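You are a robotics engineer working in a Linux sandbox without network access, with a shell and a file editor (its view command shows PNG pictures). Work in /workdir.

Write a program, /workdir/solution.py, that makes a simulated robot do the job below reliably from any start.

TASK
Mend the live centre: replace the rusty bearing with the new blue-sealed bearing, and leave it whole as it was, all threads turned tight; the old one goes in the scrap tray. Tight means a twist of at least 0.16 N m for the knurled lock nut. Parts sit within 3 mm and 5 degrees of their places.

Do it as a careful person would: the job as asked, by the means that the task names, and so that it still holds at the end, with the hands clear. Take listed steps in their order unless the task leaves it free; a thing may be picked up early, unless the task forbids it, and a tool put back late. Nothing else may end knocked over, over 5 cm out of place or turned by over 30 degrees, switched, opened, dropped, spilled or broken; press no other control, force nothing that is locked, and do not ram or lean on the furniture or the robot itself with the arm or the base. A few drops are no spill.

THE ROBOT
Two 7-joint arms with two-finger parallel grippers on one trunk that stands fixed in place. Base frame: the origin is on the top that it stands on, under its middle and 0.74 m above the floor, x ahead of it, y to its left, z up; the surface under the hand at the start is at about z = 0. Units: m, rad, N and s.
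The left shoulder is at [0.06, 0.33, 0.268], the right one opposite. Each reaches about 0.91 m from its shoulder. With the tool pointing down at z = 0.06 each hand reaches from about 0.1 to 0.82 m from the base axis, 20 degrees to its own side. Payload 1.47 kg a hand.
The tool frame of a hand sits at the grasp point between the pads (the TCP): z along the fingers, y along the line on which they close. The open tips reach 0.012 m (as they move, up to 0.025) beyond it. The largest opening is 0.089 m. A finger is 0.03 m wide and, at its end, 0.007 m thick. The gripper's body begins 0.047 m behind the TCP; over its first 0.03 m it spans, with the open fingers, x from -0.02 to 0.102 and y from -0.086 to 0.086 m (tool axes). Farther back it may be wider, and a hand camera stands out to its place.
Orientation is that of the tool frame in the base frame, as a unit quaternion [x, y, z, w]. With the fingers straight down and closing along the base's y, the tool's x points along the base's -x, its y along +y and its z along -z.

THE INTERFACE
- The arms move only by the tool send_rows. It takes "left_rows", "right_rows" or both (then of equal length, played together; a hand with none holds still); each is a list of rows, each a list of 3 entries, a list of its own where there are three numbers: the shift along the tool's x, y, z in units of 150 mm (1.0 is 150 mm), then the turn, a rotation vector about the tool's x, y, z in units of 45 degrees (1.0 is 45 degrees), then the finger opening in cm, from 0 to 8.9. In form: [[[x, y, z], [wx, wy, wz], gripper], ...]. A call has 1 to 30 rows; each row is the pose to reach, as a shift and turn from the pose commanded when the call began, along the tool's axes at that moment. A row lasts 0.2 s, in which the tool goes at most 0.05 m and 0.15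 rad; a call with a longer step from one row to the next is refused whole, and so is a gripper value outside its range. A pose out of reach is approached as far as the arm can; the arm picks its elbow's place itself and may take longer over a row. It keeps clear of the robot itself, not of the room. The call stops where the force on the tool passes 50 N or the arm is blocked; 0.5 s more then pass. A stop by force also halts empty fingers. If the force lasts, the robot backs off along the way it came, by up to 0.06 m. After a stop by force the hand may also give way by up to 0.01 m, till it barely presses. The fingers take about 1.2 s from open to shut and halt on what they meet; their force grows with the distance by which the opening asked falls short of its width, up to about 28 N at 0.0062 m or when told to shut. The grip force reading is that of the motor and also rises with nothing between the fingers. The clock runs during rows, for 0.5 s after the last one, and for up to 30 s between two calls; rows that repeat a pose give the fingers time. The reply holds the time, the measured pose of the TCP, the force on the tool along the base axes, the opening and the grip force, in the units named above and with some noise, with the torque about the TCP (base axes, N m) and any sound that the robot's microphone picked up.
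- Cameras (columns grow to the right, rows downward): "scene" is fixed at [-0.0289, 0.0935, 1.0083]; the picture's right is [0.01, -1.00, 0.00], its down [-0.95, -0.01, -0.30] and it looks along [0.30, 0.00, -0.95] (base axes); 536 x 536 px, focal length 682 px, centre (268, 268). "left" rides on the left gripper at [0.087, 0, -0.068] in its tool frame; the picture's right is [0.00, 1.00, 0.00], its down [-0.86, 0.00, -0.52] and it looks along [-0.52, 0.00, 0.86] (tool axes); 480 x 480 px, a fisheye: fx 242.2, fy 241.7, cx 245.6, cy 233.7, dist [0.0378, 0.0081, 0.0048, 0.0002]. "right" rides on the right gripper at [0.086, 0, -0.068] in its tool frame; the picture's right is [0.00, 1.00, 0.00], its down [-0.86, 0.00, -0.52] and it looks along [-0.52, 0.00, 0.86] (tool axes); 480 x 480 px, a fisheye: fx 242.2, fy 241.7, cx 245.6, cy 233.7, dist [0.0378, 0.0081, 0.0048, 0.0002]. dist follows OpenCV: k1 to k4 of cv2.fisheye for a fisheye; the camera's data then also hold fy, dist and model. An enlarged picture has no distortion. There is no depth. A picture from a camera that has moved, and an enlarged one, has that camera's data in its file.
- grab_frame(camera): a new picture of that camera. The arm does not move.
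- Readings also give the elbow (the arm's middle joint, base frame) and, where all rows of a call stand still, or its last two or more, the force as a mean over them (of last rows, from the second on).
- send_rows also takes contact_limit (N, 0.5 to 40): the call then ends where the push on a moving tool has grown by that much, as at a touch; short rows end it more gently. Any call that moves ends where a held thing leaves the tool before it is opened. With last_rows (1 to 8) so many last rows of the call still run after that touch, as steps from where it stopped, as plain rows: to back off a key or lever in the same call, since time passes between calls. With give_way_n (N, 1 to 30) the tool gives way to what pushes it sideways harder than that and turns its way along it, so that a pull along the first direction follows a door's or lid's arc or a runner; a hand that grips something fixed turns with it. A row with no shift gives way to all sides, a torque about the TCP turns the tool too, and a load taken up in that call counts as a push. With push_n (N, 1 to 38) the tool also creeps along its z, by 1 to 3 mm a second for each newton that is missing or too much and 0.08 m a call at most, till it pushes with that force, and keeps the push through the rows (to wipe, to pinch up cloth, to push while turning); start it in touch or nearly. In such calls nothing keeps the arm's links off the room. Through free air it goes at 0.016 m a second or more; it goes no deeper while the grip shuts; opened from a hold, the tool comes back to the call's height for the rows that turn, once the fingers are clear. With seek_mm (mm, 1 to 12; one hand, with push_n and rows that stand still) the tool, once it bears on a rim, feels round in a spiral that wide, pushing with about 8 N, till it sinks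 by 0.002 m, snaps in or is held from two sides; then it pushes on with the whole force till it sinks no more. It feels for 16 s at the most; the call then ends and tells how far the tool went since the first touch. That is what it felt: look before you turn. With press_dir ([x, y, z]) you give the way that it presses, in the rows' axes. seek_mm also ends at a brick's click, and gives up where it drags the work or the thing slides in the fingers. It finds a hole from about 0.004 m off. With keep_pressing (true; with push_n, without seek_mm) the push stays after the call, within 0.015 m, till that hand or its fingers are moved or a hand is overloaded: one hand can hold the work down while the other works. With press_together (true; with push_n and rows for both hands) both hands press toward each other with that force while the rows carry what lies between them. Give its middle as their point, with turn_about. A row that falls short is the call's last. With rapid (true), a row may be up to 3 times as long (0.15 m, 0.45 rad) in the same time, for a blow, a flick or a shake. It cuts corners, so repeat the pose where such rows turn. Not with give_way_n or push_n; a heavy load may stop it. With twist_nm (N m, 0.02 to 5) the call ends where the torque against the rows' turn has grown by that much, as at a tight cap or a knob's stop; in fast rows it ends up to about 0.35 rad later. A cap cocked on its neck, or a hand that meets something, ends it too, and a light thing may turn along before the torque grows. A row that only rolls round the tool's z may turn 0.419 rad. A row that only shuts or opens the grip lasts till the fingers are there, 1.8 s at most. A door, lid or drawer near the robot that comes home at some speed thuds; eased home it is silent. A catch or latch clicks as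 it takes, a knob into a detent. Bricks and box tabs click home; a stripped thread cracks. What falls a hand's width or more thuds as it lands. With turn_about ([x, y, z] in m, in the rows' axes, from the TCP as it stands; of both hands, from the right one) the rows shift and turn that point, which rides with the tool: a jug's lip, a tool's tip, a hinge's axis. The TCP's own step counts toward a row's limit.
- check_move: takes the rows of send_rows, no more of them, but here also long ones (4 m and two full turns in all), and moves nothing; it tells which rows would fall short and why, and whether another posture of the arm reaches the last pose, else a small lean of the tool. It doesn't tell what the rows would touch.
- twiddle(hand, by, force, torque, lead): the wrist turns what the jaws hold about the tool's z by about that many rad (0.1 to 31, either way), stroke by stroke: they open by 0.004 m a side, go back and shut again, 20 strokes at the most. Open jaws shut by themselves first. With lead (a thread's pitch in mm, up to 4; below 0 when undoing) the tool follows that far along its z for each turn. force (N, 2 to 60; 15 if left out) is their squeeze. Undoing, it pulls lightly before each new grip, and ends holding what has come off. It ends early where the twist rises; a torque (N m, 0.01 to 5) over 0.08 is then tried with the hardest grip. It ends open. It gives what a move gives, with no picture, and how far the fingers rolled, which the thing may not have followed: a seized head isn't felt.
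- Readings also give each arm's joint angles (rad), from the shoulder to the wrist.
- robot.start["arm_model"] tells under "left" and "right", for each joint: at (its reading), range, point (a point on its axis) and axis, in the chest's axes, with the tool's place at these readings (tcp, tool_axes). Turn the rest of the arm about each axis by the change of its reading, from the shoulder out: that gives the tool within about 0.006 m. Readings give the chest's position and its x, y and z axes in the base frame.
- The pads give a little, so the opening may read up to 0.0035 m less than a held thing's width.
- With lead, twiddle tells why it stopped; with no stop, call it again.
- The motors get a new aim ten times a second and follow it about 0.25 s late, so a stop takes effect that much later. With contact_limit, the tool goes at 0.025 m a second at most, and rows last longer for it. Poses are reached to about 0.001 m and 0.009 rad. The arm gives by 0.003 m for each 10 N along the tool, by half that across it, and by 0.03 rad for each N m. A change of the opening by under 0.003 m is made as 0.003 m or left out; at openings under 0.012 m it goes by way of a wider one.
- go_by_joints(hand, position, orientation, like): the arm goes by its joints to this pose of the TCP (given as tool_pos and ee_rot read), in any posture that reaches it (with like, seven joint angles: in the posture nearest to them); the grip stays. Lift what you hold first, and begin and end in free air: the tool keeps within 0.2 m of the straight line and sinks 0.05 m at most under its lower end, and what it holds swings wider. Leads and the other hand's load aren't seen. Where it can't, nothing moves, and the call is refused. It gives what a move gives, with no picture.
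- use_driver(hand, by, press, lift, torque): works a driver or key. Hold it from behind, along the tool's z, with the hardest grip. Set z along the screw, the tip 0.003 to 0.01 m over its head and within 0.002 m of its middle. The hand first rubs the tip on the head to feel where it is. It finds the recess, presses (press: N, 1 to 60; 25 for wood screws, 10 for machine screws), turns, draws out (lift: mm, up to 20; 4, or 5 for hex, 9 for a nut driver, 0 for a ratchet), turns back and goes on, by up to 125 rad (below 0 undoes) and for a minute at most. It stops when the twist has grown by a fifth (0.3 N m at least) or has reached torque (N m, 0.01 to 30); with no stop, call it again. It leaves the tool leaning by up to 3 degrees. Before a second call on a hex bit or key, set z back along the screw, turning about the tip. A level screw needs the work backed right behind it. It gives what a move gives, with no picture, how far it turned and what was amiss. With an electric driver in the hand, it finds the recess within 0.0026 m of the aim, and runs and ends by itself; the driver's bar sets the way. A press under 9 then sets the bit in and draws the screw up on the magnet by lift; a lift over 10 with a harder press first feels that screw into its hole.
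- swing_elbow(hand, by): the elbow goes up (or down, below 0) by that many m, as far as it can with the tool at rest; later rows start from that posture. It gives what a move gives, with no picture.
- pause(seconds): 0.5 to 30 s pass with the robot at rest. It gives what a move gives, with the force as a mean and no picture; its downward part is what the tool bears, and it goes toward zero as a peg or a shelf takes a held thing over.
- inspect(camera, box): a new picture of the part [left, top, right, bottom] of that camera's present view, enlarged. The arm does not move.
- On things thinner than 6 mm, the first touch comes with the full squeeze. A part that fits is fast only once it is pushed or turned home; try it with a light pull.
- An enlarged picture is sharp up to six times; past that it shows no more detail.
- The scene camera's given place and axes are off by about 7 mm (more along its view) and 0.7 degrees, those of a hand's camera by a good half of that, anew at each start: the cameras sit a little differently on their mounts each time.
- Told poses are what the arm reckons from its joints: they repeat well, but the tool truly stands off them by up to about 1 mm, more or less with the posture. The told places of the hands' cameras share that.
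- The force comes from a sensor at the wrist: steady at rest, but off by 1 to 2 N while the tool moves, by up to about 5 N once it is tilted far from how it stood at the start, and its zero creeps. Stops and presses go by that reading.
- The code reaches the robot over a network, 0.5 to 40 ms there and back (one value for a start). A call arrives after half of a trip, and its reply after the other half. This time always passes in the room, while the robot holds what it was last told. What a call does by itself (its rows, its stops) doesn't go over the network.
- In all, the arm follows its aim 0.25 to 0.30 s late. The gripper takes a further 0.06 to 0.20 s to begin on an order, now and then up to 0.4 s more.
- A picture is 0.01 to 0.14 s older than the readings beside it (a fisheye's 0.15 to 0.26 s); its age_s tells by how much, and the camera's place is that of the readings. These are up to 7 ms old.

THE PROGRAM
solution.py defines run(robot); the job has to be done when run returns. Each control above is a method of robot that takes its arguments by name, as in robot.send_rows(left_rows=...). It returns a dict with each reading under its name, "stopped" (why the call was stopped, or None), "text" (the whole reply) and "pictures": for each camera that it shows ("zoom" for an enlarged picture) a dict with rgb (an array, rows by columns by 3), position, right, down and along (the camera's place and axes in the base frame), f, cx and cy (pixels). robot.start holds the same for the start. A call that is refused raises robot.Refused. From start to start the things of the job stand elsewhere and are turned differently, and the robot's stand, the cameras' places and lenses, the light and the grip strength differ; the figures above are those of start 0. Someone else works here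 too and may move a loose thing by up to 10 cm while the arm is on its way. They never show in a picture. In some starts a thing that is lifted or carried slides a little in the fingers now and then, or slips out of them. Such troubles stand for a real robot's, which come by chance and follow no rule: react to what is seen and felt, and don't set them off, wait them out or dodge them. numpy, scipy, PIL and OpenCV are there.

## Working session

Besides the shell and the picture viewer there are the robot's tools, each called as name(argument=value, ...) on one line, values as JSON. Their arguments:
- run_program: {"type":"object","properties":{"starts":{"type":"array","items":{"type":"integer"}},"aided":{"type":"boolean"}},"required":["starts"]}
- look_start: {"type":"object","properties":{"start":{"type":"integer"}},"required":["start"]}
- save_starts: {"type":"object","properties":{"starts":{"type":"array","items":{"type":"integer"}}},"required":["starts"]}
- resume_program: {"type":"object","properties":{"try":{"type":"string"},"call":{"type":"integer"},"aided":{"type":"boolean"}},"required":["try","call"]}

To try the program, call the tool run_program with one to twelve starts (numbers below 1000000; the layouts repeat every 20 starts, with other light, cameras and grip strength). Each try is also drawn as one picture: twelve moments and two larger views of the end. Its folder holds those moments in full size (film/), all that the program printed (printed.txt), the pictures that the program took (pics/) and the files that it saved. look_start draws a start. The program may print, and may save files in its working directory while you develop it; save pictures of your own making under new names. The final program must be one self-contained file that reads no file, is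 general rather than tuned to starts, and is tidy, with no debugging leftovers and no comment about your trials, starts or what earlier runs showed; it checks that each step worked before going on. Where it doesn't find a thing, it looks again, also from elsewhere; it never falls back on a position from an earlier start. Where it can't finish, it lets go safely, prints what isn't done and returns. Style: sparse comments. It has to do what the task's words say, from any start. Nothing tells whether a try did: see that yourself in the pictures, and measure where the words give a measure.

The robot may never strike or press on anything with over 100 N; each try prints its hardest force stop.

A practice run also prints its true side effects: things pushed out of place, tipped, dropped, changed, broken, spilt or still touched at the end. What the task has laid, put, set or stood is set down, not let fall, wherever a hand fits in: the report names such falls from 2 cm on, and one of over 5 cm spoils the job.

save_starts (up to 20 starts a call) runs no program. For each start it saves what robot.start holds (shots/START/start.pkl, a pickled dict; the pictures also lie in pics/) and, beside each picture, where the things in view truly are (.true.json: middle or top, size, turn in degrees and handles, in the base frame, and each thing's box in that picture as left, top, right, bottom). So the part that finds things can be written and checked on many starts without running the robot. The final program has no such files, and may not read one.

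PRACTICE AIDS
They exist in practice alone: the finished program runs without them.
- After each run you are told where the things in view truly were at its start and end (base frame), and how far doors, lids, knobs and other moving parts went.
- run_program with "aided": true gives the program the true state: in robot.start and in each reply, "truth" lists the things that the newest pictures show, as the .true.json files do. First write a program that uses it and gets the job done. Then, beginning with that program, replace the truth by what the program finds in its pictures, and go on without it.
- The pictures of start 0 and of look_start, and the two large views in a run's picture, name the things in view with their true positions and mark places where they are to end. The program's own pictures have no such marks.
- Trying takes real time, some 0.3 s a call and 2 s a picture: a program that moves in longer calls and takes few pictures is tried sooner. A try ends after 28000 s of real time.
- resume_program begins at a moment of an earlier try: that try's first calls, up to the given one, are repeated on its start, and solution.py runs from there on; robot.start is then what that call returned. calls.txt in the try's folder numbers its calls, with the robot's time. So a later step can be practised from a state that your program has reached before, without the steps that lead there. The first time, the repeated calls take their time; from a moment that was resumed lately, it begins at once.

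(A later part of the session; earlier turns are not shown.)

run_program(starts=[61,64,65,67,68,74], aided=true)

```text
start 61: the program ran to its end; ended at 406 s after 311 calls; force stops 0; side effects: none; picture: runs/023_start61/film.png
truly, at the start (base frame, m): blue-sealed bearing middle [0.122, 0.196, 0.006], turned -32.0 degrees; cone head middle [0.26, 0.16, 0.076], turned -90.0 degrees; centre scrap top [0.26, -0.14, 0.004], turned -90.0 degrees; leaflet middle [0.501, 0.111, 0.133], turned -85.0 degrees; scrap tray middle [0.26, -0.14, 0.014], turned -90.0 degrees
truly, at the end (base frame, m): blue-sealed bearing middle [0.122, 0.196, 0.006], turned -32.0 degrees; brass spacer middle [0.26, 0.16, 0.057], turned -90.0 degrees; red-sealed bearing middle [0.26, 0.16, 0.072], turned -90.0 degrees; cone head middle [0.034, 0.229, 0.027], turned -33.0 degrees; knurled lock nut middle [0.26, 0.16, 0.084], turned -90.0 degrees; rusty bearing middle [0.26, 0.16, 0.042], turned -90.0 degrees; centre scrap top [0.26, -0.14, 0.004], turned -90.0 degrees; leaflet middle [0.501, 0.111, 0.133], turned -85.0 degrees; scrap tray middle [0.26, -0.14, 0.014], turned -90.0 degrees; blue valve middle [0.27, -0.31, 0.038], turned -90.0 degrees
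The test lets the cone head fall at 2 of 7 [0.188 0.105 0.42 ]
Trying again: the cone head has slipped out.
The hunt ends: cone head at [0.033 0.221 0.026] tilt 90 true ([0.034, 0.229, 0.027], 120)
Trying again: the hand cannot get there.
The hunt ends: cone head at [0.032 0.221 0.026] tilt 90 true ([0.034, 0.229, 0.027], 120)
Trying again: the hand cannot get there.
Giving up: the cone head is not to be found. Not done: take off the cone head; take off the lock nut; take off the red bearing; take off the spacer; p

start 64: the program ran to its end; ended at 523 s after 353 calls; force stops 0; side effects: centre scrap was pushed out of place; picture: runs/023_start64/film.png
truly, at the start (base frame, m): blue-sealed bearing middle [0.187, 0.207, 0.006], turned 82.0 degrees; cone head middle [0.26, 0.16, 0.076], turned -90.0 degrees; centre scrap top [0.26, -0.14, 0.004], turned -90.0 degrees; leaflet middle [0.547, 0.143, 0.133], turned -83.0 degrees; scrap tray middle [0.26, -0.14, 0.014], turned -90.0 degrees
truly, at the end (base frame, m): blue-sealed bearing middle [0.187, 0.207, 0.006], turned 82.0 degrees; brass spacer middle [0.359, 0.0, 0.009], turned -167.0 degrees; red-sealed bearing middle [0.199, 0.012, 0.006], turned -85.0 degrees; cone head middle [0.113, 0.099, 0.044], turned -45.0 degrees; rusty bearing middle [0.26, 0.159, 0.042], turned -90.0 degrees; centre scrap top [0.293, -0.002, 0.014], turned -90.0 degrees; scrap tray middle [0.293, -0.004, 0.024], turned -90.0 degrees; leaflet middle [0.547, 0.143, 0.133], turned -83.0 degrees; valve block middle [0.27, -0.37, 0.008], turned -90.0 degrees
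The test lets the cone head fall at 3 of 7 [0.155 0.116 0.42 ]
Trying again: the cone head has slipped out.
The hunt ends: cone head at [0.168 0.123 0.044] tilt 0 true ([0.168, 0.122, 0.044], 0)
The test lets the lock nut fall at 3 of 6 [0.274 0.052 0.2  ]
Trying again: the lock nut has slipped out.
The hunt ends: lock nut at [0.294 0.05  0.015] tilt 90 true ([0.292, 0.049, 0.015], 90)
The test lets the lock nut fall at 0 of 6 [0.305 0.006 0.123]
Trying again: the lock nut has slipped out.
The hunt ends: lock nut at [0.26  0.06  0.006] tilt 0 true ([0.26, 0.059, 0.007], 0)
The test lets the spacer fall at 2 of 7 [0.316 0.087 0.141]
Trying again: the spacer has slipped out.
The hunt ends: spacer at [ 0.325 -0.097  0.015] tilt 90 true ([0.324, -0.098, 0.015], 90)
Trying again: the spacer was not felt to land.
Trying again: the spacer was not felt to land.
Trying again: the spacer was not felt to land.
Trying again: the spacer was not felt to land.
Trying again: the spacer was not felt to land.
Trying again: the spacer was not felt to land.
Giving up: the spacer could not be handled. Not done: take off the spacer; put the rusty bearing in the scrap tray; fit the blue bearing; fit the spac

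start 65: the program ran to its end; ended at 683 s after 496 calls; force stops 1, the hardest at 57 N; side effects: centre scrap was pushed out of place; centre scrap was dropped, not set down; picture: runs/023_start65/film.png
truly, at the start (base frame, m): blue-sealed bearing middle [0.102, 0.205, 0.006], turned 125.0 degrees; cone head middle [0.21, 0.01, 0.076], turned -90.0 degrees; centre scrap top [0.21, -0.29, 0.004], turned -90.0 degrees; leaflet middle [0.508, 0.06, 0.133], turned -85.0 degrees; scrap tray middle [0.21, -0.29, 0.014], turned -90.0 degrees; blue valve middle [0.22, -0.46, 0.038], turned -90.0 degrees; red valve middle [0.22, -0.52, 0.038], turned -90.0 degrees
truly, at the end (base frame, m): blue-sealed bearing middle [0.102, 0.205, 0.006], turned 125.0 degrees; brass spacer middle [0.26, -0.109, 0.009], turned -105.0 degrees; red-sealed bearing middle [0.107, 0.09, 0.006], turned -67.0 degrees; cone head middle [0.235, 0.198, 0.044], turned -113.0 degrees; knurled lock nut middle [0.331, 0.06, 0.007], turned -22.0 degrees; rusty bearing middle [0.221, -0.367, 0.014], turned -60.0 degrees; centre scrap top [0.198, -0.403, 0.013], turned -162.0 degrees; blue valve middle [0.221, -0.464, 0.038], turned -85.0 degrees; red valve middle [0.22, -0.523, 0.038], turned -90.0 degrees; scrap tray middle [0.197, -0.401, 0.023], turned -162.0 degrees; valve block middle [0.22, -0.523, 0.008], turned -90.0 degrees; yellow valve middle [0.22, -0.583, 0.038], turned -90.0 degrees; leaflet middle [0.489, -0.68, 0.133], turned -90.0 degrees
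The test lets the red bearing fall at 6 of 6 [0.108 0.09  0.138]
Trying again: the red bearing has slipped out.
The hunt ends: red bearing at [0.106 0.099 0.006] tilt 0 true ([0.106, 0.099, 0.006], 0)
The test lets the spacer fall at 5 of 6 [ 0.26  -0.11   0.141]
Trying again: the spacer has slipped out.
The hunt ends: spacer at [ 0.259 -0.104  0.009] tilt 0 true ([0.259, -0.105, 0.009], 0)
The test lets the rusty bearing fall at 7 of 12 [ 0.242 -0.208  0.33 ]
Trying again: the rusty bearing has slipped out.
The hunt ends: rusty bearing at [ 0.229 -0.205  0.006] tilt 0 true ([0.228, -0.203, 0.006], 0)
The test lets the rusty bearing fall at 2 of 5 [ 0.251 -0.264  0.139]
Trying again: the rusty bearing has slipped out.
The hunt ends: rusty bearing at [ 0.208 -0.252  0.01 ] tilt 0 true ([0.208, -0.252, 0.01], 180)
Trying again: the rusty bearing has slipped out.
The hunt ends: rusty bearing at [ 0.225 -0.366  0.021] tilt 90 true ([0.224, -0.367, 0.014], 169)
Trying again: the fingers met something on the way to the rusty bearing.
The hunt ends: rusty bearing at [ 0.226 -0.369  0.017] tilt 26 true ([0.224, -0.369, 0.014], 169)
Trying again: the fingers met something on the way to the rusty bearing.
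The hunt ends: rusty bearing at [ 0.224 -0.366  0.021] tilt 90 true ([0.223, -0.366, 0.014], 169)
Trying again: the fingers met something on the way to the rusty bearing.
The hunt ends: rusty bearing at [ 0.225 -0.368  0.016] tilt 29 true ([0.224, -0.367, 0.014], 169)
Trying again: the fingers met something on the way to the rusty bearing.
Giving up: the rusty bearing could not be handled. Not done: put the rusty bearing in the scrap tray; fit the blue bearing; fit the spacer; fit the re

start 67: the program ran to its end; ended at 839 s after 592 calls; force stops 0; side effects: none; picture: runs/023_start67/film.png
truly, at the start (base frame, m): blue-sealed bearing middle [0.038, 0.796, 0.006], turned -71.0 degrees; cone head middle [0.21, 0.51, 0.076], turned -90.0 degrees; centre scrap top [0.21, 0.21, 0.004], turned -90.0 degrees; leaflet middle [0.489, -0.18, 0.133], turned -90.0 degrees; red valve middle [0.22, -0.02, 0.038], turned -90.0 degrees; blue valve middle [0.22, 0.04, 0.038], turned -90.0 degrees; yellow valve middle [0.22, -0.08, 0.038], turned -90.0 degrees; valve block middle [0.22, -0.02, 0.008], turned -90.0 degrees
truly, at the end (base frame, m): blue-sealed bearing middle [0.21, 0.51, 0.042], turned -98.0 degrees; brass spacer middle [0.305, 1.078, 0.015], turned -103.0 degrees; red-sealed bearing middle [0.241, 0.759, 0.006], turned 5.0 degrees; cone head middle [0.138, 0.686, 0.044], turned -91.0 degrees; knurled lock nut middle [0.271, 0.657, 0.007], turned 37.0 degrees; rusty bearing middle [0.211, 0.208, 0.01], turned 90.0 degrees; centre scrap top [0.21, 0.21, 0.004], turned -90.0 degrees; leaflet middle [0.489, -0.18, 0.133], turned -90.0 degrees
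The test lets the cone head fall at 5 of 8 [0.147 0.663 0.42 ]
Trying again: the cone head has slipped out.
The hunt ends: cone head at [0.158 0.64  0.044] tilt 0 true ([0.157, 0.64, 0.044], 0)
The test lets the lock nut fall at 6 of 7 [0.272 0.658 0.14 ]
Trying again: the lock nut has slipped out.
The hunt ends: lock nut at [0.276 0.663 0.006] tilt 0 true ([0.275, 0.664, 0.007], 0)
The test lets the red bearing fall at 8 of 11 [0.241 0.735 0.138]
Trying again: the red bearing has slipped out.
The hunt ends: red bearing at [0.153 0.617 0.006] tilt 0 true ([0.152, 0.617, 0.006], 180)
The test lets the red bearing fall at 0 of 7 [0.178 0.657 0.138]
Trying again: the red bearing has slipped out.
The hunt ends: red bearing at [0.201 0.6   0.006] tilt 0 true ([0.2, 0.601, 0.006], 180)
The test lets the blue bearing fall at 11 of 14 [0.199 0.53  0.137]
Trying again: the blue bearing has slipped out.
The hunt ends: blue bearing at [0.157 0.558 0.013] tilt 20 true ([0.157, 0.558, 0.015], 29)
The test lets the blue bearing fall at 0 of 10 [0.078 0.602 0.33 ]
Trying again: the blue bearing has slipped out.
The hunt ends: blue bearing at [0.133 0.506 0.006] tilt 0 true ([0.132, 0.506, 0.006], 180)
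The test lets the spacer fall at 11 of 13 [0.211 0.51  0.141]
Trying again: the spacer has slipped out.
Giving up: the spacer is not to be found. Not done: fit the spacer; fit the red bearing; fit the lock nut; fit the cone head.

start 68: the program ran to its end; ended at 421 s after 281 calls; force stops 0; side effects: none; picture: runs/023_start68/film.png
truly, at the start (base frame, m): blue-sealed bearing middle [0.163, 0.048, 0.006], turned -150.0 degrees; cone head middle [0.21, -0.09, 0.076], turned -90.0 degrees; centre scrap top [0.21, -0.39, 0.004], turned -90.0 degrees; leaflet middle [0.475, -0.079, 0.133], turned -106.0 degrees; blue valve middle [0.22, -0.56, 0.038], turned -90.0 degrees; red valve middle [0.22, -0.62, 0.038], turned -90.0 degrees; yellow valve middle [0.22, -0.68, 0.038], turned -90.0 degrees; valve block middle [0.22, -0.62, 0.008], turned -90.0 degrees; scrap tray middle [0.21, -0.39, 0.014], turned -90.0 degrees; leaflet middle [0.489, -0.78, 0.133], turned -90.0 degrees
truly, at the end (base frame, m): blue-sealed bearing middle [0.162, 0.048, 0.006], turned -150.0 degrees; brass spacer middle [0.21, -0.091, 0.057], turned -90.0 degrees; red-sealed bearing middle [0.186, 0.08, 0.018], turned -128.0 degrees; cone head middle [0.283, 0.086, 0.044], turned -89.0 degrees; knurled lock nut middle [0.058, 0.108, 0.007], turned 34.0 degrees; rusty bearing middle [0.21, -0.091, 0.042], turned -90.0 degrees; centre scrap top [0.21, -0.39, 0.004], turned -90.0 degrees
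Trying again: the cone head has slipped out.
The test lets the cone head fall at 7 of 8 [0.283 0.085 0.42 ]
Trying again: the cone head has slipped out.
The hunt ends: cone head at [0.284 0.087 0.044] tilt 0 true ([0.284, 0.088, 0.044], 0)
The test lets the red bearing fall at 2 of 11 [0.198 0.    0.138]
Trying again: the red bearing has slipped out.
The hunt ends: red bearing at [0.189 0.076 0.006] tilt 0 true ([0.19, 0.076, 0.006], 180)
Trying again: the red bearing has slipped out.
Giving up: the red bearing is not to be found. Not done: take off the red bearing; take off the spacer; put the rusty bearing in the scrap tray; fit t

start 74: the program ran to its end; ended at 1326 s after 1016 calls; force stops 0; side effects: centre head was dropped, not set down; centre bearing old was dropped, not set down; centre bearing was dropped, not set down; picture: runs/023_start74/film.png
truly, at the start (base frame, m): blue-sealed bearing middle [0.044, 0.141, 0.006], turned 24.0 degrees; cone head middle [0.141, -0.057, 0.076], turned -45.0 degrees; centre scrap top [0.354, -0.269, 0.004], turned -45.0 degrees; leaflet middle [0.355, 0.022, 0.133], turned -35.0 degrees; red valve middle [0.523, -0.424, 0.038], turned -45.0 degrees; blue valve middle [0.481, -0.382, 0.038], turned -45.0 degrees; yellow valve middle [0.566, -0.466, 0.038], turned -45.0 degrees; valve block middle [0.523, -0.424, 0.008], turned -45.0 degrees; scrap tray middle [0.354, -0.269, 0.014], turned -45.0 degrees
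truly, at the end (base frame, m): blue-sealed bearing middle [0.142, -0.056, 0.042], turned 159.0 degrees; brass spacer middle [0.142, -0.056, 0.057], turned -135.0 degrees; red-sealed bearing middle [0.141, -0.056, 0.072], turned -54.0 degrees; cone head middle [0.283, -0.16, 0.044], turned 147.0 degrees; knurled lock nut middle [0.048, 0.102, 0.007], turned -84.0 degrees; rusty bearing middle [0.37, -0.263, 0.01], turned -108.0 degrees; centre scrap top [0.37, -0.264, 0.004], turned -37.0 degrees; leaflet middle [0.355, 0.022, 0.133], turned -35.0 degrees
The test lets the cone head fall at 1 of 7 [ 0.195 -0.098  0.42 ]
Trying again: the cone head has slipped out.
The hunt ends: cone head at [ 0.237 -0.143  0.026] tilt 90 true ([0.239, -0.144, 0.026], 90)
The test lets the lock nut fall at 0 of 5 [ 0.105 -0.072  0.14 ]
Trying again: the lock nut has slipped out.
The hunt ends: lock nut at [-0.08  -0.302 -0.002] tilt 54 true ([-0.081, -0.306, 0.007], 180)
Trying again: the hand cannot get there.
The hunt ends: lock nut at [-0.081 -0.306  0.006] tilt 0 true ([-0.081, -0.306, 0.007], 180)
The test lets the red bearing fall at 11 of 13 [-0.145 -0.175  0.42 ]
Trying again: the red bearing has slipped out.
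The hunt ends: red bearing at [-0.154 -0.201  0.006] tilt 0 true ([0.141, -0.057, 0.072], 0)
The test lets the rusty bearing fall at 7 of 12 [ 0.303 -0.212  0.33 ]
Trying again: the rusty bearing has slipped out.
The hunt ends: rusty bearing at [ 0.381 -0.363  0.006] tilt 0 true ([0.381, -0.363, 0.006], 0)
The test lets the rusty bearing fall at 1 of 5 [ 0.367 -0.304  0.14 ]
Trying again: the rusty bearing has slipped out.
The hunt ends: rusty bearing at [ 0.327 -0.403  0.006] tilt 0 true ([0.327, -0.403, 0.006], 180)
Trying again: the fingers met something on the way to the blue bearing.
The hunt ends: blue bearing at [0.077 0.189 0.006] tilt 0 true ([0.077, 0.189, 0.006], 0)
The test lets the blue bearing fall at 0 of 8 [0.086 0.075 0.137]
Trying again: the blue bearing has slipped out.
The hunt ends: blue bearing at [0.082 0.111 0.023] tilt 90 true ([0.082, 0.112, 0.021], 90)
Trying again: the blue bearing could not be taken from straight above.
The test lets the blue bearing fall at 4 of 22 [ 0.219 -0.215  0.25 ]
Trying again: the blue bearing has slipped out.
The hunt ends: blue bearing at [ 0.201 -0.169  0.006] tilt 0 true ([0.201, -0.169, 0.006], 0)
Trying again: the blue bearing could not be taken from straight above.
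Trying again: the hand cannot get there.
Trying again: the lock nut has slipped out.
Trying again: the lock nut has slipped out.
The test lets the lock nut fall at 6 of 8 [0.069 0.119 0.14 ]
Trying again: the lock nut has slipped out.
The hunt ends: lock nut at [0.088 0.085 0.006] tilt 0 true ([0.089, 0.085, 0.007], 180)
Trying again: the hand cannot get there.
Trying again: the hand cannot get there.
Trying again: the hand cannot get there.
Trying again: the hand cannot get there.
Giving up: the lock nut could not be handled. Not done: fit the lock nut; fit the cone head.
```

```bash
cd /workdir; for r in 020_start43 020_start44 020_start46; do echo $r; grep "go_b" runs/$r/printed.txt | grep -E "w=0.0(519|52[0-9]|300|29[0-9]|348|35[0-9]|420|41[0-9]) " | cut -c1-110; done
```

```text
020_start43
      #36 43.7 go_b p=[0.2608, 0.1605, 0.42] yaw=-135 tilt=0.1 F=[-0.2, 0.0, -5.9] Tz=0.000 w=0.0522  
      #37 45.6 go_b p=[0.3564, 0.3923, 0.4197] yaw=-113 tilt=0.1 F=[-0.2, 0.0, -6.1] Tz=0.000 w=0.0522  
      #38 47.2 go_b p=[0.3559, 0.3915, 0.1622] yaw=-113 tilt=0.3 F=[-0.1, 0.2, -5.8] Tz=0.020 w=0.0522  
      #98 173.0 go_b p=[0.2774, 0.031, 0.1392] yaw=-45 tilt=0.1 F=[0.0, 0.2, -0.8] Tz=-0.010 w=0.0297  
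      #137 234.0 go_b p=[0.2597, -0.1366, 0.1435] yaw=-180 tilt=0.3 F=[-0.4, -0.1, -0.9] Tz=-0.010 w=0.0420  
      #213 327.4 go_b p=[0.1405, 0.0427, 0.1397] yaw=158 tilt=11.6 F=[0.0, -0.1, -1.3] Tz=-0.010 w=0.0413  
      #232 352.3 go_b p=[0.2606, 0.1602, 0.1393] yaw=0 tilt=0.3 F=[-0.2, -0.1, -0.8] Tz=-0.010 w=0.0413  
      #306 464.0 go_b p=[0.2607, 0.1602, 0.1397] yaw=90 tilt=0.2 F=[-0.1, -0.2, -1.0] Tz=-0.010 w=0.0290  
      #391 609.9 go_b p=[0.2603, 0.1595, 0.162] yaw=112 tilt=0.3 F=[0.2, -0.1, -6.3] Tz=-0.020 w=0.0522  
020_start44
      #95 173.4 go_b p=[0.2593, 0.1605, 0.1996] yaw=-127 tilt=0.0 F=[0.3, 0.0, 0.0] Tz=0.000 w=0.0294  
      #96 175.0 go_b p=[0.2763, 0.031, 0.2] yaw=-180 tilt=0.1 F=[0.1, -0.3, -0.1] Tz=0.000 w=0.0294  
      #97 175.9 go_b p=[0.2768, 0.0313, 0.1391] yaw=180 tilt=0.1 F=[0.5, -0.1, 0.2] Tz=0.000 w=0.0294  
      #136 238.4 go_b p=[0.2677, -0.1338, 0.1435] yaw=-180 tilt=0.1 F=[0.5, 0.0, -0.4] Tz=0.000 w=0.0419  
      #140 239.5 go_b p=[0.2607, -0.1389, 0.1434] yaw=-180 tilt=0.1 F=[0.2, 0.1, -0.3] Tz=0.000 w=0.0419  
      #159 263.8 go_b p=[0.2103, 0.208, 0.3307] yaw=-0 tilt=11.6 F=[0.2, 0.0, -0.4] Tz=0.010 w=0.0413  
      #160 266.1 go_b p=[0.4009, -0.1352, 0.3298] yaw=-22 tilt=11.3 F=[0.5, -0.3, -0.5] Tz=0.000 w=0.0413  
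      #161 267.5 go_b p=[0.4014, -0.1343, 0.1396] yaw=-22 tilt=11.7 F=[0.7, -0.4, -0.4] Tz=0.000 w=0.0413  
      #182 295.6 go_b p=[0.2591, 0.1607, 0.1392] yaw=-135 tilt=0.1 F=[0.1, -0.1, 0.2] Tz=0.000 w=0.0413  
      #207 339.0 go_b p=[0.2601, 0.1606, 0.1406] yaw=112 tilt=0.2 F=[0.2, 0.1, -0.3] Tz=0.000 w=0.0294  
      #256 410.2 go_b p=[0.26, 0.1607, 0.1391] yaw=-135 tilt=0.3 F=[0.6, 0.2, -0.1] Tz=0.000 w=0.0294  
020_start46
      #37 45.7 go_b p=[0.2108, 0.0101, 0.2501] yaw=135 tilt=0.0 F=[0.2, -0.2, -6.1] Tz=0.000 w=0.0520  
      #38 46.7 go_b p=[0.2107, 0.0098, 0.2004] yaw=135 tilt=0.1 F=[0.2, 0.0, -5.6] Tz=-0.010 w=0.0520  
      #39 48.1 go_b p=[0.0946, -0.1406, 0.1617] yaw=135 tilt=0.0 F=[0.2, 0.0, -5.9] Tz=0.000 w=0.0520  
      #99 173.1 go_b p=[0.331, -0.04, 0.1395] yaw=-68 tilt=0.1 F=[0.2, -0.3, -0.3] Tz=0.000 w=0.0296  
      #112 191.3 go_b p=[0.2278, -0.1194, 0.1388] yaw=-68 tilt=0.0 F=[-0.1, -0.1, -0.5] Tz=0.000 w=0.0348  
      #125 211.1 go_b p=[0.3376, 0.1078, 0.141] yaw=-67 tilt=0.2 F=[0.1, -0.1, -0.9] Tz=0.000 w=0.0300  
      #138 232.3 go_b p=[0.1987, -0.232, 0.139] yaw=1 tilt=25.7 F=[0.0, -0.3, -0.6] Tz=0.030 w=0.0420  
      #165 259.8 go_b p=[0.2111, 0.0093, 0.1399] yaw=45 tilt=0.1 F=[0.1, -0.3, -0.8] Tz=0.000 w=0.0416  
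      #190 308.3 go_b p=[0.2114, 0.0102, 0.141] yaw=-90 tilt=0.2 F=[-0.2, -0.4, -0.9] Tz=0.000 w=0.0296  
      #215 346.9 go_b p=[0.2107, 0.0104, 0.1399] yaw=22 tilt=0.1 F=[-0.2, -0.4, -0.6] Tz=0.000 w=0.0348  
      #239 383.0 go_b p=[0.2103, 0.0094, 0.1391] yaw=-67 tilt=0.1 F=[-0.3, -0.4, -0.8] Tz=0.010 w=0.0296  
      #327 537.4 go_b p=[0.2107, 0.011, 0.1616] yaw=-135 tilt=0.3 F=[-0.4, -0.5, -6.3] Tz=0.000 w=0.0520  
```

View /workdir/runs/023_start61/film.png

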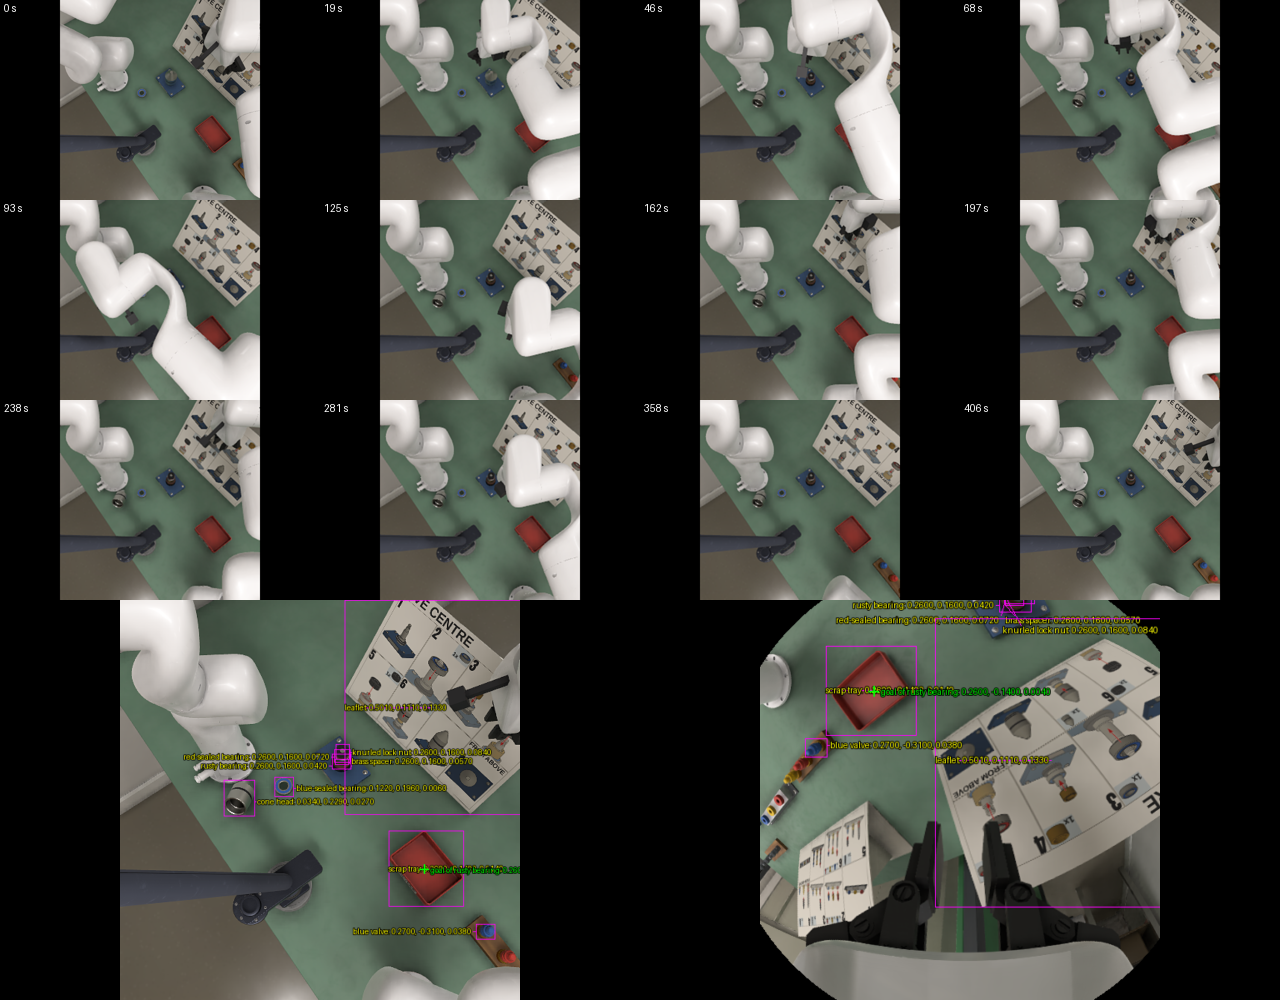

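```bash
cd /workdir; grep -n "hunt ends: spacer" runs/023_start64/log.txt; awk '/hunt ends: spacer/{f=1} f' runs/023_start64/log.txt | cut -c1-210 | head -40; echo; echo ======65;  awk '/hunt ends: rusty bearing at . 0.208/{f=1} f' runs/023_start65/log.txt | cut -c1-210 | head -40
```

```text
304:The hunt ends: spacer at [ 0.325 -0.097  0.015] tilt 90 true ([0.324, -0.098, 0.015], 90)
The hunt ends: spacer at [ 0.325 -0.097  0.015] tilt 90 true ([0.324, -0.098, 0.015], 90)
>> take_off spacer t=457 #301
>> pick_up spacer t=457 #301
      #302 458.6 send1 p=[0.285, -0.1635, 0.2198] yaw=-120 tilt=0.2 F=[0.1, 0.1, 0.1] Tz=0.000 w=0.0540  
      #303 460.4 go_b p=[0.3, -0.0378, 0.1295] yaw=-68 tilt=31.7 F=[0.0, 0.1, -0.2] Tz=-0.010 w=0.0540  
   hover right [ 0.2998 -0.0378  0.1299] strain 0.00 q [ 1.007  0.112  0.11   2.224 -0.445  1.229  2.539]
      #305 461.6 send3 p=[0.3133, -0.072, 0.07] yaw=-68 tilt=31.6 F=[-0.1, 0.1, -0.2] Tz=-0.010 w=0.0540  
      #306 465.0 send14 p=[0.3217, -0.092, 0.0344] yaw=-68 tilt=31.6 F=[-0.1, 0.1, 0.0] Tz=-0.030 w=0.0544 {'contact_limit': 5} 
      #307 470.8 send2 p=[0.3217, -0.0917, 0.0349] yaw=-68 tilt=31.6 F=[0.8, 0.3, 1.3] Tz=-0.030 w=0.0324  
      #308 472.9 send8 p=[0.2992, -0.0381, 0.1298] yaw=-68 tilt=31.6 F=[0.2, 0.3, -1.3] Tz=-0.050 w=0.0324  
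>> park spacer t=473 #308
      #309 475.3 go_b p=[0.3578, -0.0288, 0.1314] yaw=-90 tilt=26.0 F=[0.7, -0.5, -0.9] Tz=0.050 w=0.0324  
   hover right [ 0.3575 -0.0289  0.132 ] strain 0.00 q [ 0.7   -0.134  0.005  2.585  0.757  0.506  1.637]
   PEEK  spacer true-expected (tool axes, mm) [ 1.6 -1.1  2.5] tilt 148 z [0.096, 0.13] @475
      #312 476.8 send3 p=[0.3577, 0.009, 0.0537] yaw=-90 tilt=25.6 F=[-0.5, 0.0, 2.7] Tz=-0.040 w=0.0324  
      #313 478.5 send11 p=[0.3575, 0.0126, 0.0442] yaw=-90 tilt=25.6 F=[0.3, -0.7, 0.1] Tz=0.050 w=0.0324 {'contact_limit': 4} stopped in row 6 (right hand): the force on the tool changed
Trying again: the spacer was not felt to land.
>> recover spacer t=478 #313
      #314 480.6 send7 p=[0.3576, -0.0292, 0.1316] yaw=-90 tilt=25.6 F=[0.4, -0.1, -1.1] Tz=0.030 w=0.0324  
>> take_off spacer t=481 #314
>> park spacer t=481 #314
      #315 481.6 send1 p=[0.3575, -0.0289, 0.132] yaw=-90 tilt=25.9 F=[0.4, -0.1, -0.9] Tz=0.020 w=0.0324  
   hover right [ 0.3575 -0.0289  0.132 ] strain 0.00 q [ 0.698 -0.134  0.003  2.581  0.749  0.517  1.646]
   PEEK  spacer true-expected (tool axes, mm) [ 2.2 -1.6  1.7] tilt 147 z [0.097, 0.131] @482
      #318 483.1 send3 p=[0.3574, 0.0101, 0.0541] yaw=-90 tilt=25.9 F=[0.2, -0.2, -1.1] Tz=0.040 w=0.0324  
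      #319 484.9 send11 p=[0.3577, 0.0147, 0.0443] yaw=-90 tilt=25.8 F=[0.6, -1.1, 0.7] Tz=0.090 w=0.0324 {'contact_limit': 4} stopped in row 7 (right hand): the force on the tool changed
Trying again: the spacer was not felt to land.
>> recover spacer t=485 #319
      #320 486.9 send7 p=[0.3574, -0.0286, 0.1308] yaw=-90 tilt=25.9 F=[0.3, -0.2, -1.2] Tz=0.030 w=0.0324  
>> take_off spacer t=487 #320
>> park spacer t=487 #320
      #321 487.9 send1 p=[0.3571, -0.0292, 0.1316] yaw=-90 tilt=25.9 F=[0.5, -0.3, -1.0] Tz=0.050 w=0.0324  
   hover right [ 0.3575 -0.0289  0.132 ] strain 0.00 q [ 0.689 -0.136  0.014  2.585  0.756  0.511  1.641]
   PEEK  spacer true-expected (tool axes, mm) [ 2.2 -0.9  2.4] tilt 148 z [0.096, 0.13] @488
      #324 489.4 send3 p=[0.3578, 0.0087, 0.0531] yaw=-90 tilt=26.0 F=[0.5, -0.5, -0.7] Tz=0.040 w=0.0324  
      #325 491.1 send11 p=[0.3572, 0.0135, 0.0445] yaw=-90 tilt=26.0 F=[1.0, 0.0, 0.5] Tz=0.050 w=0.0324 {'contact_limit': 4} stopped in row 6 (right hand): the force on the tool changed
Trying again: the spacer was not felt to land.
>> recover spacer t=491 #325
      #326 493.3 send7 p=[0.3572, -0.029, 0.1307] yaw=-90 tilt=26.0 F=[0.2, -0.1, -1.1] Tz=0.030 w=0.0324  
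>> take_off spacer t=493 #326

======65
The hunt ends: rusty bearing at [ 0.208 -0.252  0.01 ] tilt 0 true ([0.208, -0.252, 0.01], 180)
>> scrap rusty bearing t=468 #327
>> pick_up rusty bearing t=468 #327
      #328 470.6 send1 p=[0.2444, -0.3155, 0.22] yaw=-60 tilt=0.0 F=[0.1, 0.0, 0.2] Tz=0.000 w=0.0655  
      #329 472.5 go_b p=[0.256, -0.2515, 0.1367] yaw=0 tilt=22.8 F=[0.1, -0.3, 0.7] Tz=-0.020 w=0.0655  
   hover right [ 0.2558 -0.2523  0.1363] strain 0.00 q [ 0.281 -0.449 -0.009  2.721  0.105  1.257  0.215]
   score rusty bearing ['1.00', '0.22', '0.21']
   score rusty bearing ['1.00']
   share 0.90
   confirm rusty bearing True est [ 0.2085 -0.2513  0.004 ] true [0.208, -0.252, 0.01] tilt 180 z [0.004, 0.016] @472 err [0.5 0.7 0. ]
      #333 473.8 send1 p=[0.2555, -0.251, 0.1368] yaw=0 tilt=22.8 F=[0.1, -0.1, 0.6] Tz=0.000 w=0.0655  
   hover right [ 0.2561 -0.2513  0.1363] strain 0.00 q [ 0.281 -0.45  -0.007  2.723  0.108  1.257  0.22 ]
      #335 475.0 send3 p=[0.2217, -0.2515, 0.0552] yaw=0 tilt=22.8 F=[-0.3, 0.4, 0.4] Tz=0.030 w=0.0655  
      #336 477.3 send9 p=[0.2126, -0.2515, 0.0332] yaw=0 tilt=22.8 F=[0.3, 0.1, 0.1] Tz=0.010 w=0.0655 {'contact_limit': 5} 
      #337 483.1 send2 p=[0.2126, -0.2515, 0.0334] yaw=-0 tilt=23.0 F=[0.2, 0.3, 0.4] Tz=0.010 w=0.0439  
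      #338 485.2 send8 p=[0.2558, -0.2509, 0.1359] yaw=0 tilt=22.8 F=[0.2, 0.0, -1.4] Tz=0.000 w=0.0439  
      #339 486.2 go_b p=[0.2605, -0.2905, 0.1359] yaw=0 tilt=22.8 F=[0.0, 0.4, -1.7] Tz=0.030 w=0.0439  
   hover right [ 0.2608 -0.2907  0.1363] strain 0.00 q [ 0.136 -0.461  0.002  2.731  0.056  1.267  0.108]
   PEEK  rusty bearing true-expected (tool axes, mm) [-1.1  1.5  1.3] tilt 180 z [0.106, 0.118] @486
   score scrap tray ['0.51', '0.48', '0.38', '0.38']
   score scrap tray ['0.51', '0.48', '0.38', '0.35']
   confirm scrap tray False est [ 0.2132 -0.2907  0.    ] true [0.257, -0.333, 0.116] tilt 1 z [0.101, 0.13] @486 err [ -43.8   42.3 -102. ]
>> hunt scrap tray t=486 #343
      #344 489.2 go_b p=[0.1634, -0.2036, 0.2996] yaw=120 tilt=0.3 F=[0.1, 0.2, -1.5] Tz=-0.010 w=0.0439  
      #346 491.1 go_b p=[0.2641, -0.2037, 0.2998] yaw=60 tilt=0.1 F=[0.4, 0.3, -1.4] Tz=0.010 w=0.0439  
      #348 493.0 go_b p=[0.3135, -0.2907, 0.2993] yaw=-0 tilt=0.3 F=[0.1, -0.1, -1.3] Tz=0.000 w=0.0439  
      #350 494.9 go_b p=[0.2625, -0.3771, 0.2996] yaw=-60 tilt=0.3 F=[0.3, -0.1, -1.3] Tz=0.010 w=0.0439  
      #352 496.7 go_b p=[0.2286, -0.3868, 0.3169] yaw=-88 tilt=5.0 F=[13.6, -5.9, 0.7] Tz=0.390 w=0.0461  stopped (right hand): the force on the tool passed its limit
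Trying again: the rusty bearing has slipped out.
>> recover rusty bearing t=497 #352
      #353 498.4 send1 p=[0.2283, -0.3865, 0.3169] yaw=-89 tilt=5.0 F=[0.4, -0.3, 0.4] Tz=0.010 w=0.0576  
      SOUND heard: thud
      #354 499.8 send1 p=[0.2283, -0.3865, 0.3169] yaw=-89 tilt=5.0 F=[0.5, -0.3, 0.5] Tz=0.010 w=0.0235  
      #355 502.2 go_b p=[0.2105, 0.0113, 0.1496] yaw=67 tilt=0.2 F=[0.1, 0.0, 0.2] Tz=0.010 w=0.0235  
   hover right [0.2107 0.0105 0.1495] strain 0.00 q [ 1.114 -0.213  0.042  2.508  0.007  0.846 -0.026]
      #357 508.4 send28 p=[0.2109, 0.0109, 0.0677] yaw=67 tilt=0.1 F=[0.2, 0.4, 0.0] Tz=0.010 w=0.0235 {'contact_limit': 5} 
      #358 510.1 send6 p=[0.2109, 0.0103, 0.1495] yaw=67 tilt=0.1 F=[0.2, -0.1, 0.2] Tz=0.000 w=0.0235  
   felt rusty bearing False -5.3 mm over its seat
>> hunt rusty bearing t=510 #358
      #359 513.1 go_b p=[0.178, -0.473, 0.2999] yaw=-120 tilt=0.1 F=[0.3, -0.1, 0.3] Tz=0.000 w=0.0235  
```

```bash
cd /workdir; echo ====68; awk '/hunt ends: red/{f=1} f' runs/023_start68/log.txt | grep -v "go_b" | cut -c1-260 | head -60; echo ====67;  awk '/lets the spacer/{f=1} f' runs/023_start67/log.txt | grep -v "go_b" | cut -c1-300 | head -40
```

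```text
====68
The hunt ends: red bearing at [0.189 0.076 0.006] tilt 0 true ([0.19, 0.076, 0.006], 180)
>> take_off red bearing t=329 #212
>> pick_up red bearing t=329 #212
      #213 330.5 send1 p=[0.1515, 0.0099, 0.2198] yaw=-120 tilt=0.1 F=[0.2, 0.0, -0.1] Tz=0.000 w=0.0589  
   hover right [0.189  0.0756 0.1379] strain 0.00 q [ 1.248 -0.017  0.016  2.339  0.     0.826 -2.663]
   score red bearing ['0.97']
   score red bearing ['1.00']
   share 0.69
   confirm red bearing True est [0.1903 0.0755 0.    ] true [0.19, 0.076, 0.006] tilt 180 z [0.0, 0.011] @332 err [ 0.3 -0.5 -0.5]
      #218 333.1 send1 p=[0.1904, 0.0756, 0.1385] yaw=-135 tilt=0.0 F=[0.1, 0.0, -0.1] Tz=0.000 w=0.0589  
   hover right [0.1903 0.0755 0.1379] strain 0.00 q [ 1.246 -0.019  0.014  2.34   0.     0.82  -2.665]
      #220 334.4 send3 p=[0.1902, 0.0755, 0.0486] yaw=-135 tilt=0.1 F=[0.1, 0.1, -0.2] Tz=0.010 w=0.0589  
      #221 336.5 send8 p=[0.1904, 0.0757, 0.026] yaw=-135 tilt=0.0 F=[0.1, -0.4, 0.0] Tz=0.000 w=0.0589 {'contact_limit': 5} 
      #222 338.3 send2 p=[0.1904, 0.0755, 0.0258] yaw=-135 tilt=0.1 F=[0.1, -0.5, 0.2] Tz=0.000 w=0.0347  
      #223 339.7 send8 p=[0.1903, 0.0762, 0.0961] yaw=-135 tilt=0.3 F=[0.3, -0.1, 0.3] Tz=0.000 w=0.0000  stopped in row 6 (right hand): the held thing left the tool;
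Trying again: the red bearing has slipped out.
>> recover red bearing t=340 #223
      #224 341.3 send1 p=[0.19, 0.0759, 0.0963] yaw=-135 tilt=0.0 F=[0.4, 0.0, 0.0] Tz=0.000 w=0.0512  
      #225 342.7 send4 p=[0.1904, 0.0763, 0.149] yaw=-135 tilt=0.1 F=[0.3, -0.4, 0.2] Tz=0.000 w=0.0512  
      #226 344.1 send1 p=[0.1902, 0.0763, 0.1488] yaw=-135 tilt=0.0 F=[0.3, -0.4, 0.1] Tz=0.000 w=0.0240  
   hover right [ 0.21   -0.0901  0.1485] strain 0.00 q [ 1.033 -0.562 -0.019  2.794 -0.016  0.906 -2.508]
      #229 349.8 send18 p=[0.2105, -0.0896, 0.0959] yaw=-157 tilt=0.3 F=[0.3, -0.3, -0.3] Tz=0.010 w=0.0240 {'contact_limit': 5} 
      #230 351.2 send4 p=[0.2101, -0.0897, 0.1482] yaw=-157 tilt=0.2 F=[0.2, -0.1, -0.4] Tz=0.000 w=0.0240  
   felt red bearing False -6.1 mm over its seat
>> hunt red bearing t=351 #230
   search red bearing 5 views 0.5 0.3s [('0.26', ([ 0.2583, -0.3198,  0.0175]), ([0.92, 0.38, 0.  ])), ('0.25', ([0.1863, 0.0802, 0.0175]), ([-0.71,  0.71,  0.  ])), ('0.21', ([ 0.1463, -0.3518,  0.0175]), ([-0.92,  0.38,  0.  ])), ('0.20', ([ 0.2743, -0.3518,
   search red bearing 5 views 0.5 0.7s [('0.23', ([ 0.214 , -0.3181,  0.0175]), ([0., 1., 0.])), ('0.21', ([ 0.18  , -0.3151,  0.0175]), ([-0.71,  0.71,  0.  ])), ('0.21', ([ 0.2367, -0.4741,  0.0175]), ([-0.92,  0.38,  0.  ])), ('0.21', ([ 0.27  , -0.3901,  0
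   search red bearing 3 views 0.5 0.2s [('0.21', ([ 0.2365, -0.3176,  0.0055]), ([0., 0., 1.])), ('0.21', ([ 0.2696, -0.4325,  0.0175]), ([0., 1., 0.])), ('0.21', ([ 0.2689, -0.34  ,  0.0175]), ([-0.38,  0.92,  0.  ])), ('0.21', ([ 0.2665, -0.3806,  0.0175]), 
   search red bearing 3 views 0.5 0.4s [('0.22', ([ 0.1536, -0.4504,  0.0175]), ([0.71, 0.71, 0.  ])), ('0.22', ([ 0.1896, -0.3176,  0.0175]), ([0.92, 0.38, 0.  ])), ('0.21', ([ 0.2616, -0.4536,  0.0175]), ([-0.71,  0.71,  0.  ])), ('0.21', ([ 0.2696, -0.4096,
   search red bearing 4 views 0.5 0.2s []
   search red bearing 2 views 0.5 0.1s []
Giving up: the red bearing is not to be found. Not done: take off the red bearing; take off the spacer; put the rusty bearing in the scrap tray; fit the blue bearing; fit the spacer; fit the red bearing; fit the lock nut; fit the cone head.
====67
The test lets the spacer fall at 11 of 13 [0.211 0.51  0.141]
      #522 742.1 send13 p=[0.2109, 0.5097, 0.1411] yaw=-154 tilt=0.2 F=[0.2, -0.2, 0.9] Tz=-0.020 w=0.0333  
      #523 743.9 send3 p=[0.211, 0.5099, 0.1412] yaw=-154 tilt=0.2 F=[0.2, -0.3, 0.8] Tz=-0.010 w=0.0000  
Trying again: the spacer has slipped out.
>> recover spacer t=744 #523
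      #524 745.4 send1 p=[0.211, 0.5099, 0.1411] yaw=-154 tilt=0.2 F=[0.2, -0.1, 1.1] Tz=-0.020 w=0.0461  
      #525 746.2 send1 p=[0.2106, 0.5096, 0.156] yaw=-154 tilt=0.2 F=[0.2, -0.1, 0.8] Tz=-0.020 w=0.0461  
      #526 747.6 send1 p=[0.2106, 0.5096, 0.1559] yaw=-154 tilt=0.2 F=[0.1, -0.3, 0.9] Tz=-0.020 w=0.0240  
   hover left [0.2109 0.5097 0.1555] strain 0.06 q [-0.892 -0.813  0.023  2.909  0.016  1.044  2.649]
      #529 754.0 send24 p=[0.211, 0.5096, 0.0853] yaw=-158 tilt=0.3 F=[0.3, -0.3, 1.0] Tz=-0.010 w=0.0240 {'contact_limit': 5} 
      #530 755.6 send5 p=[0.211, 0.5096, 0.1557] yaw=-158 tilt=0.2 F=[0.0, -0.4, 0.5] Tz=-0.010 w=0.0240  
   felt spacer False -5.7 mm over its seat
>> hunt spacer t=756 #530
   search spacer 6 views 0.5 2.8s []
      #543 772.5 send1 p=[0.1613, 0.4234, 0.3004] yaw=-120 tilt=0.2 F=[0.0, -0.2, 0.6] Tz=-0.020 w=0.0240  
   search spacer 6 views 0.5 2.6s []
   search spacer 2 views 0.5 0.1s [('0.35', ([ 0.2493, -0.1199,  0.015 ]), ([0.71, 0.71, 0.  ])), ('0.23', ([ 0.2293, -0.0939,  0.015 ]), ([0.71, 0.71, 0.  ]))]
   search spacer 5 views 0.5 2.6s [('0.21', ([ 0.2211, -0.1045,  0.0174]), ([-0.84, -0.35,  0.41]))]
   search spacer 4 views 0.5 1.6s [('0.30', ([0.3064, 1.0752, 0.015 ]), ([-0.92,  0.38,  0.  ]))]
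   search spacer 6 views 0.5 1.0s []
Giving up: the spacer is not to be found. Not done: fit the spacer; fit the red bearing; fit the lock nut; fit the cone head.
```

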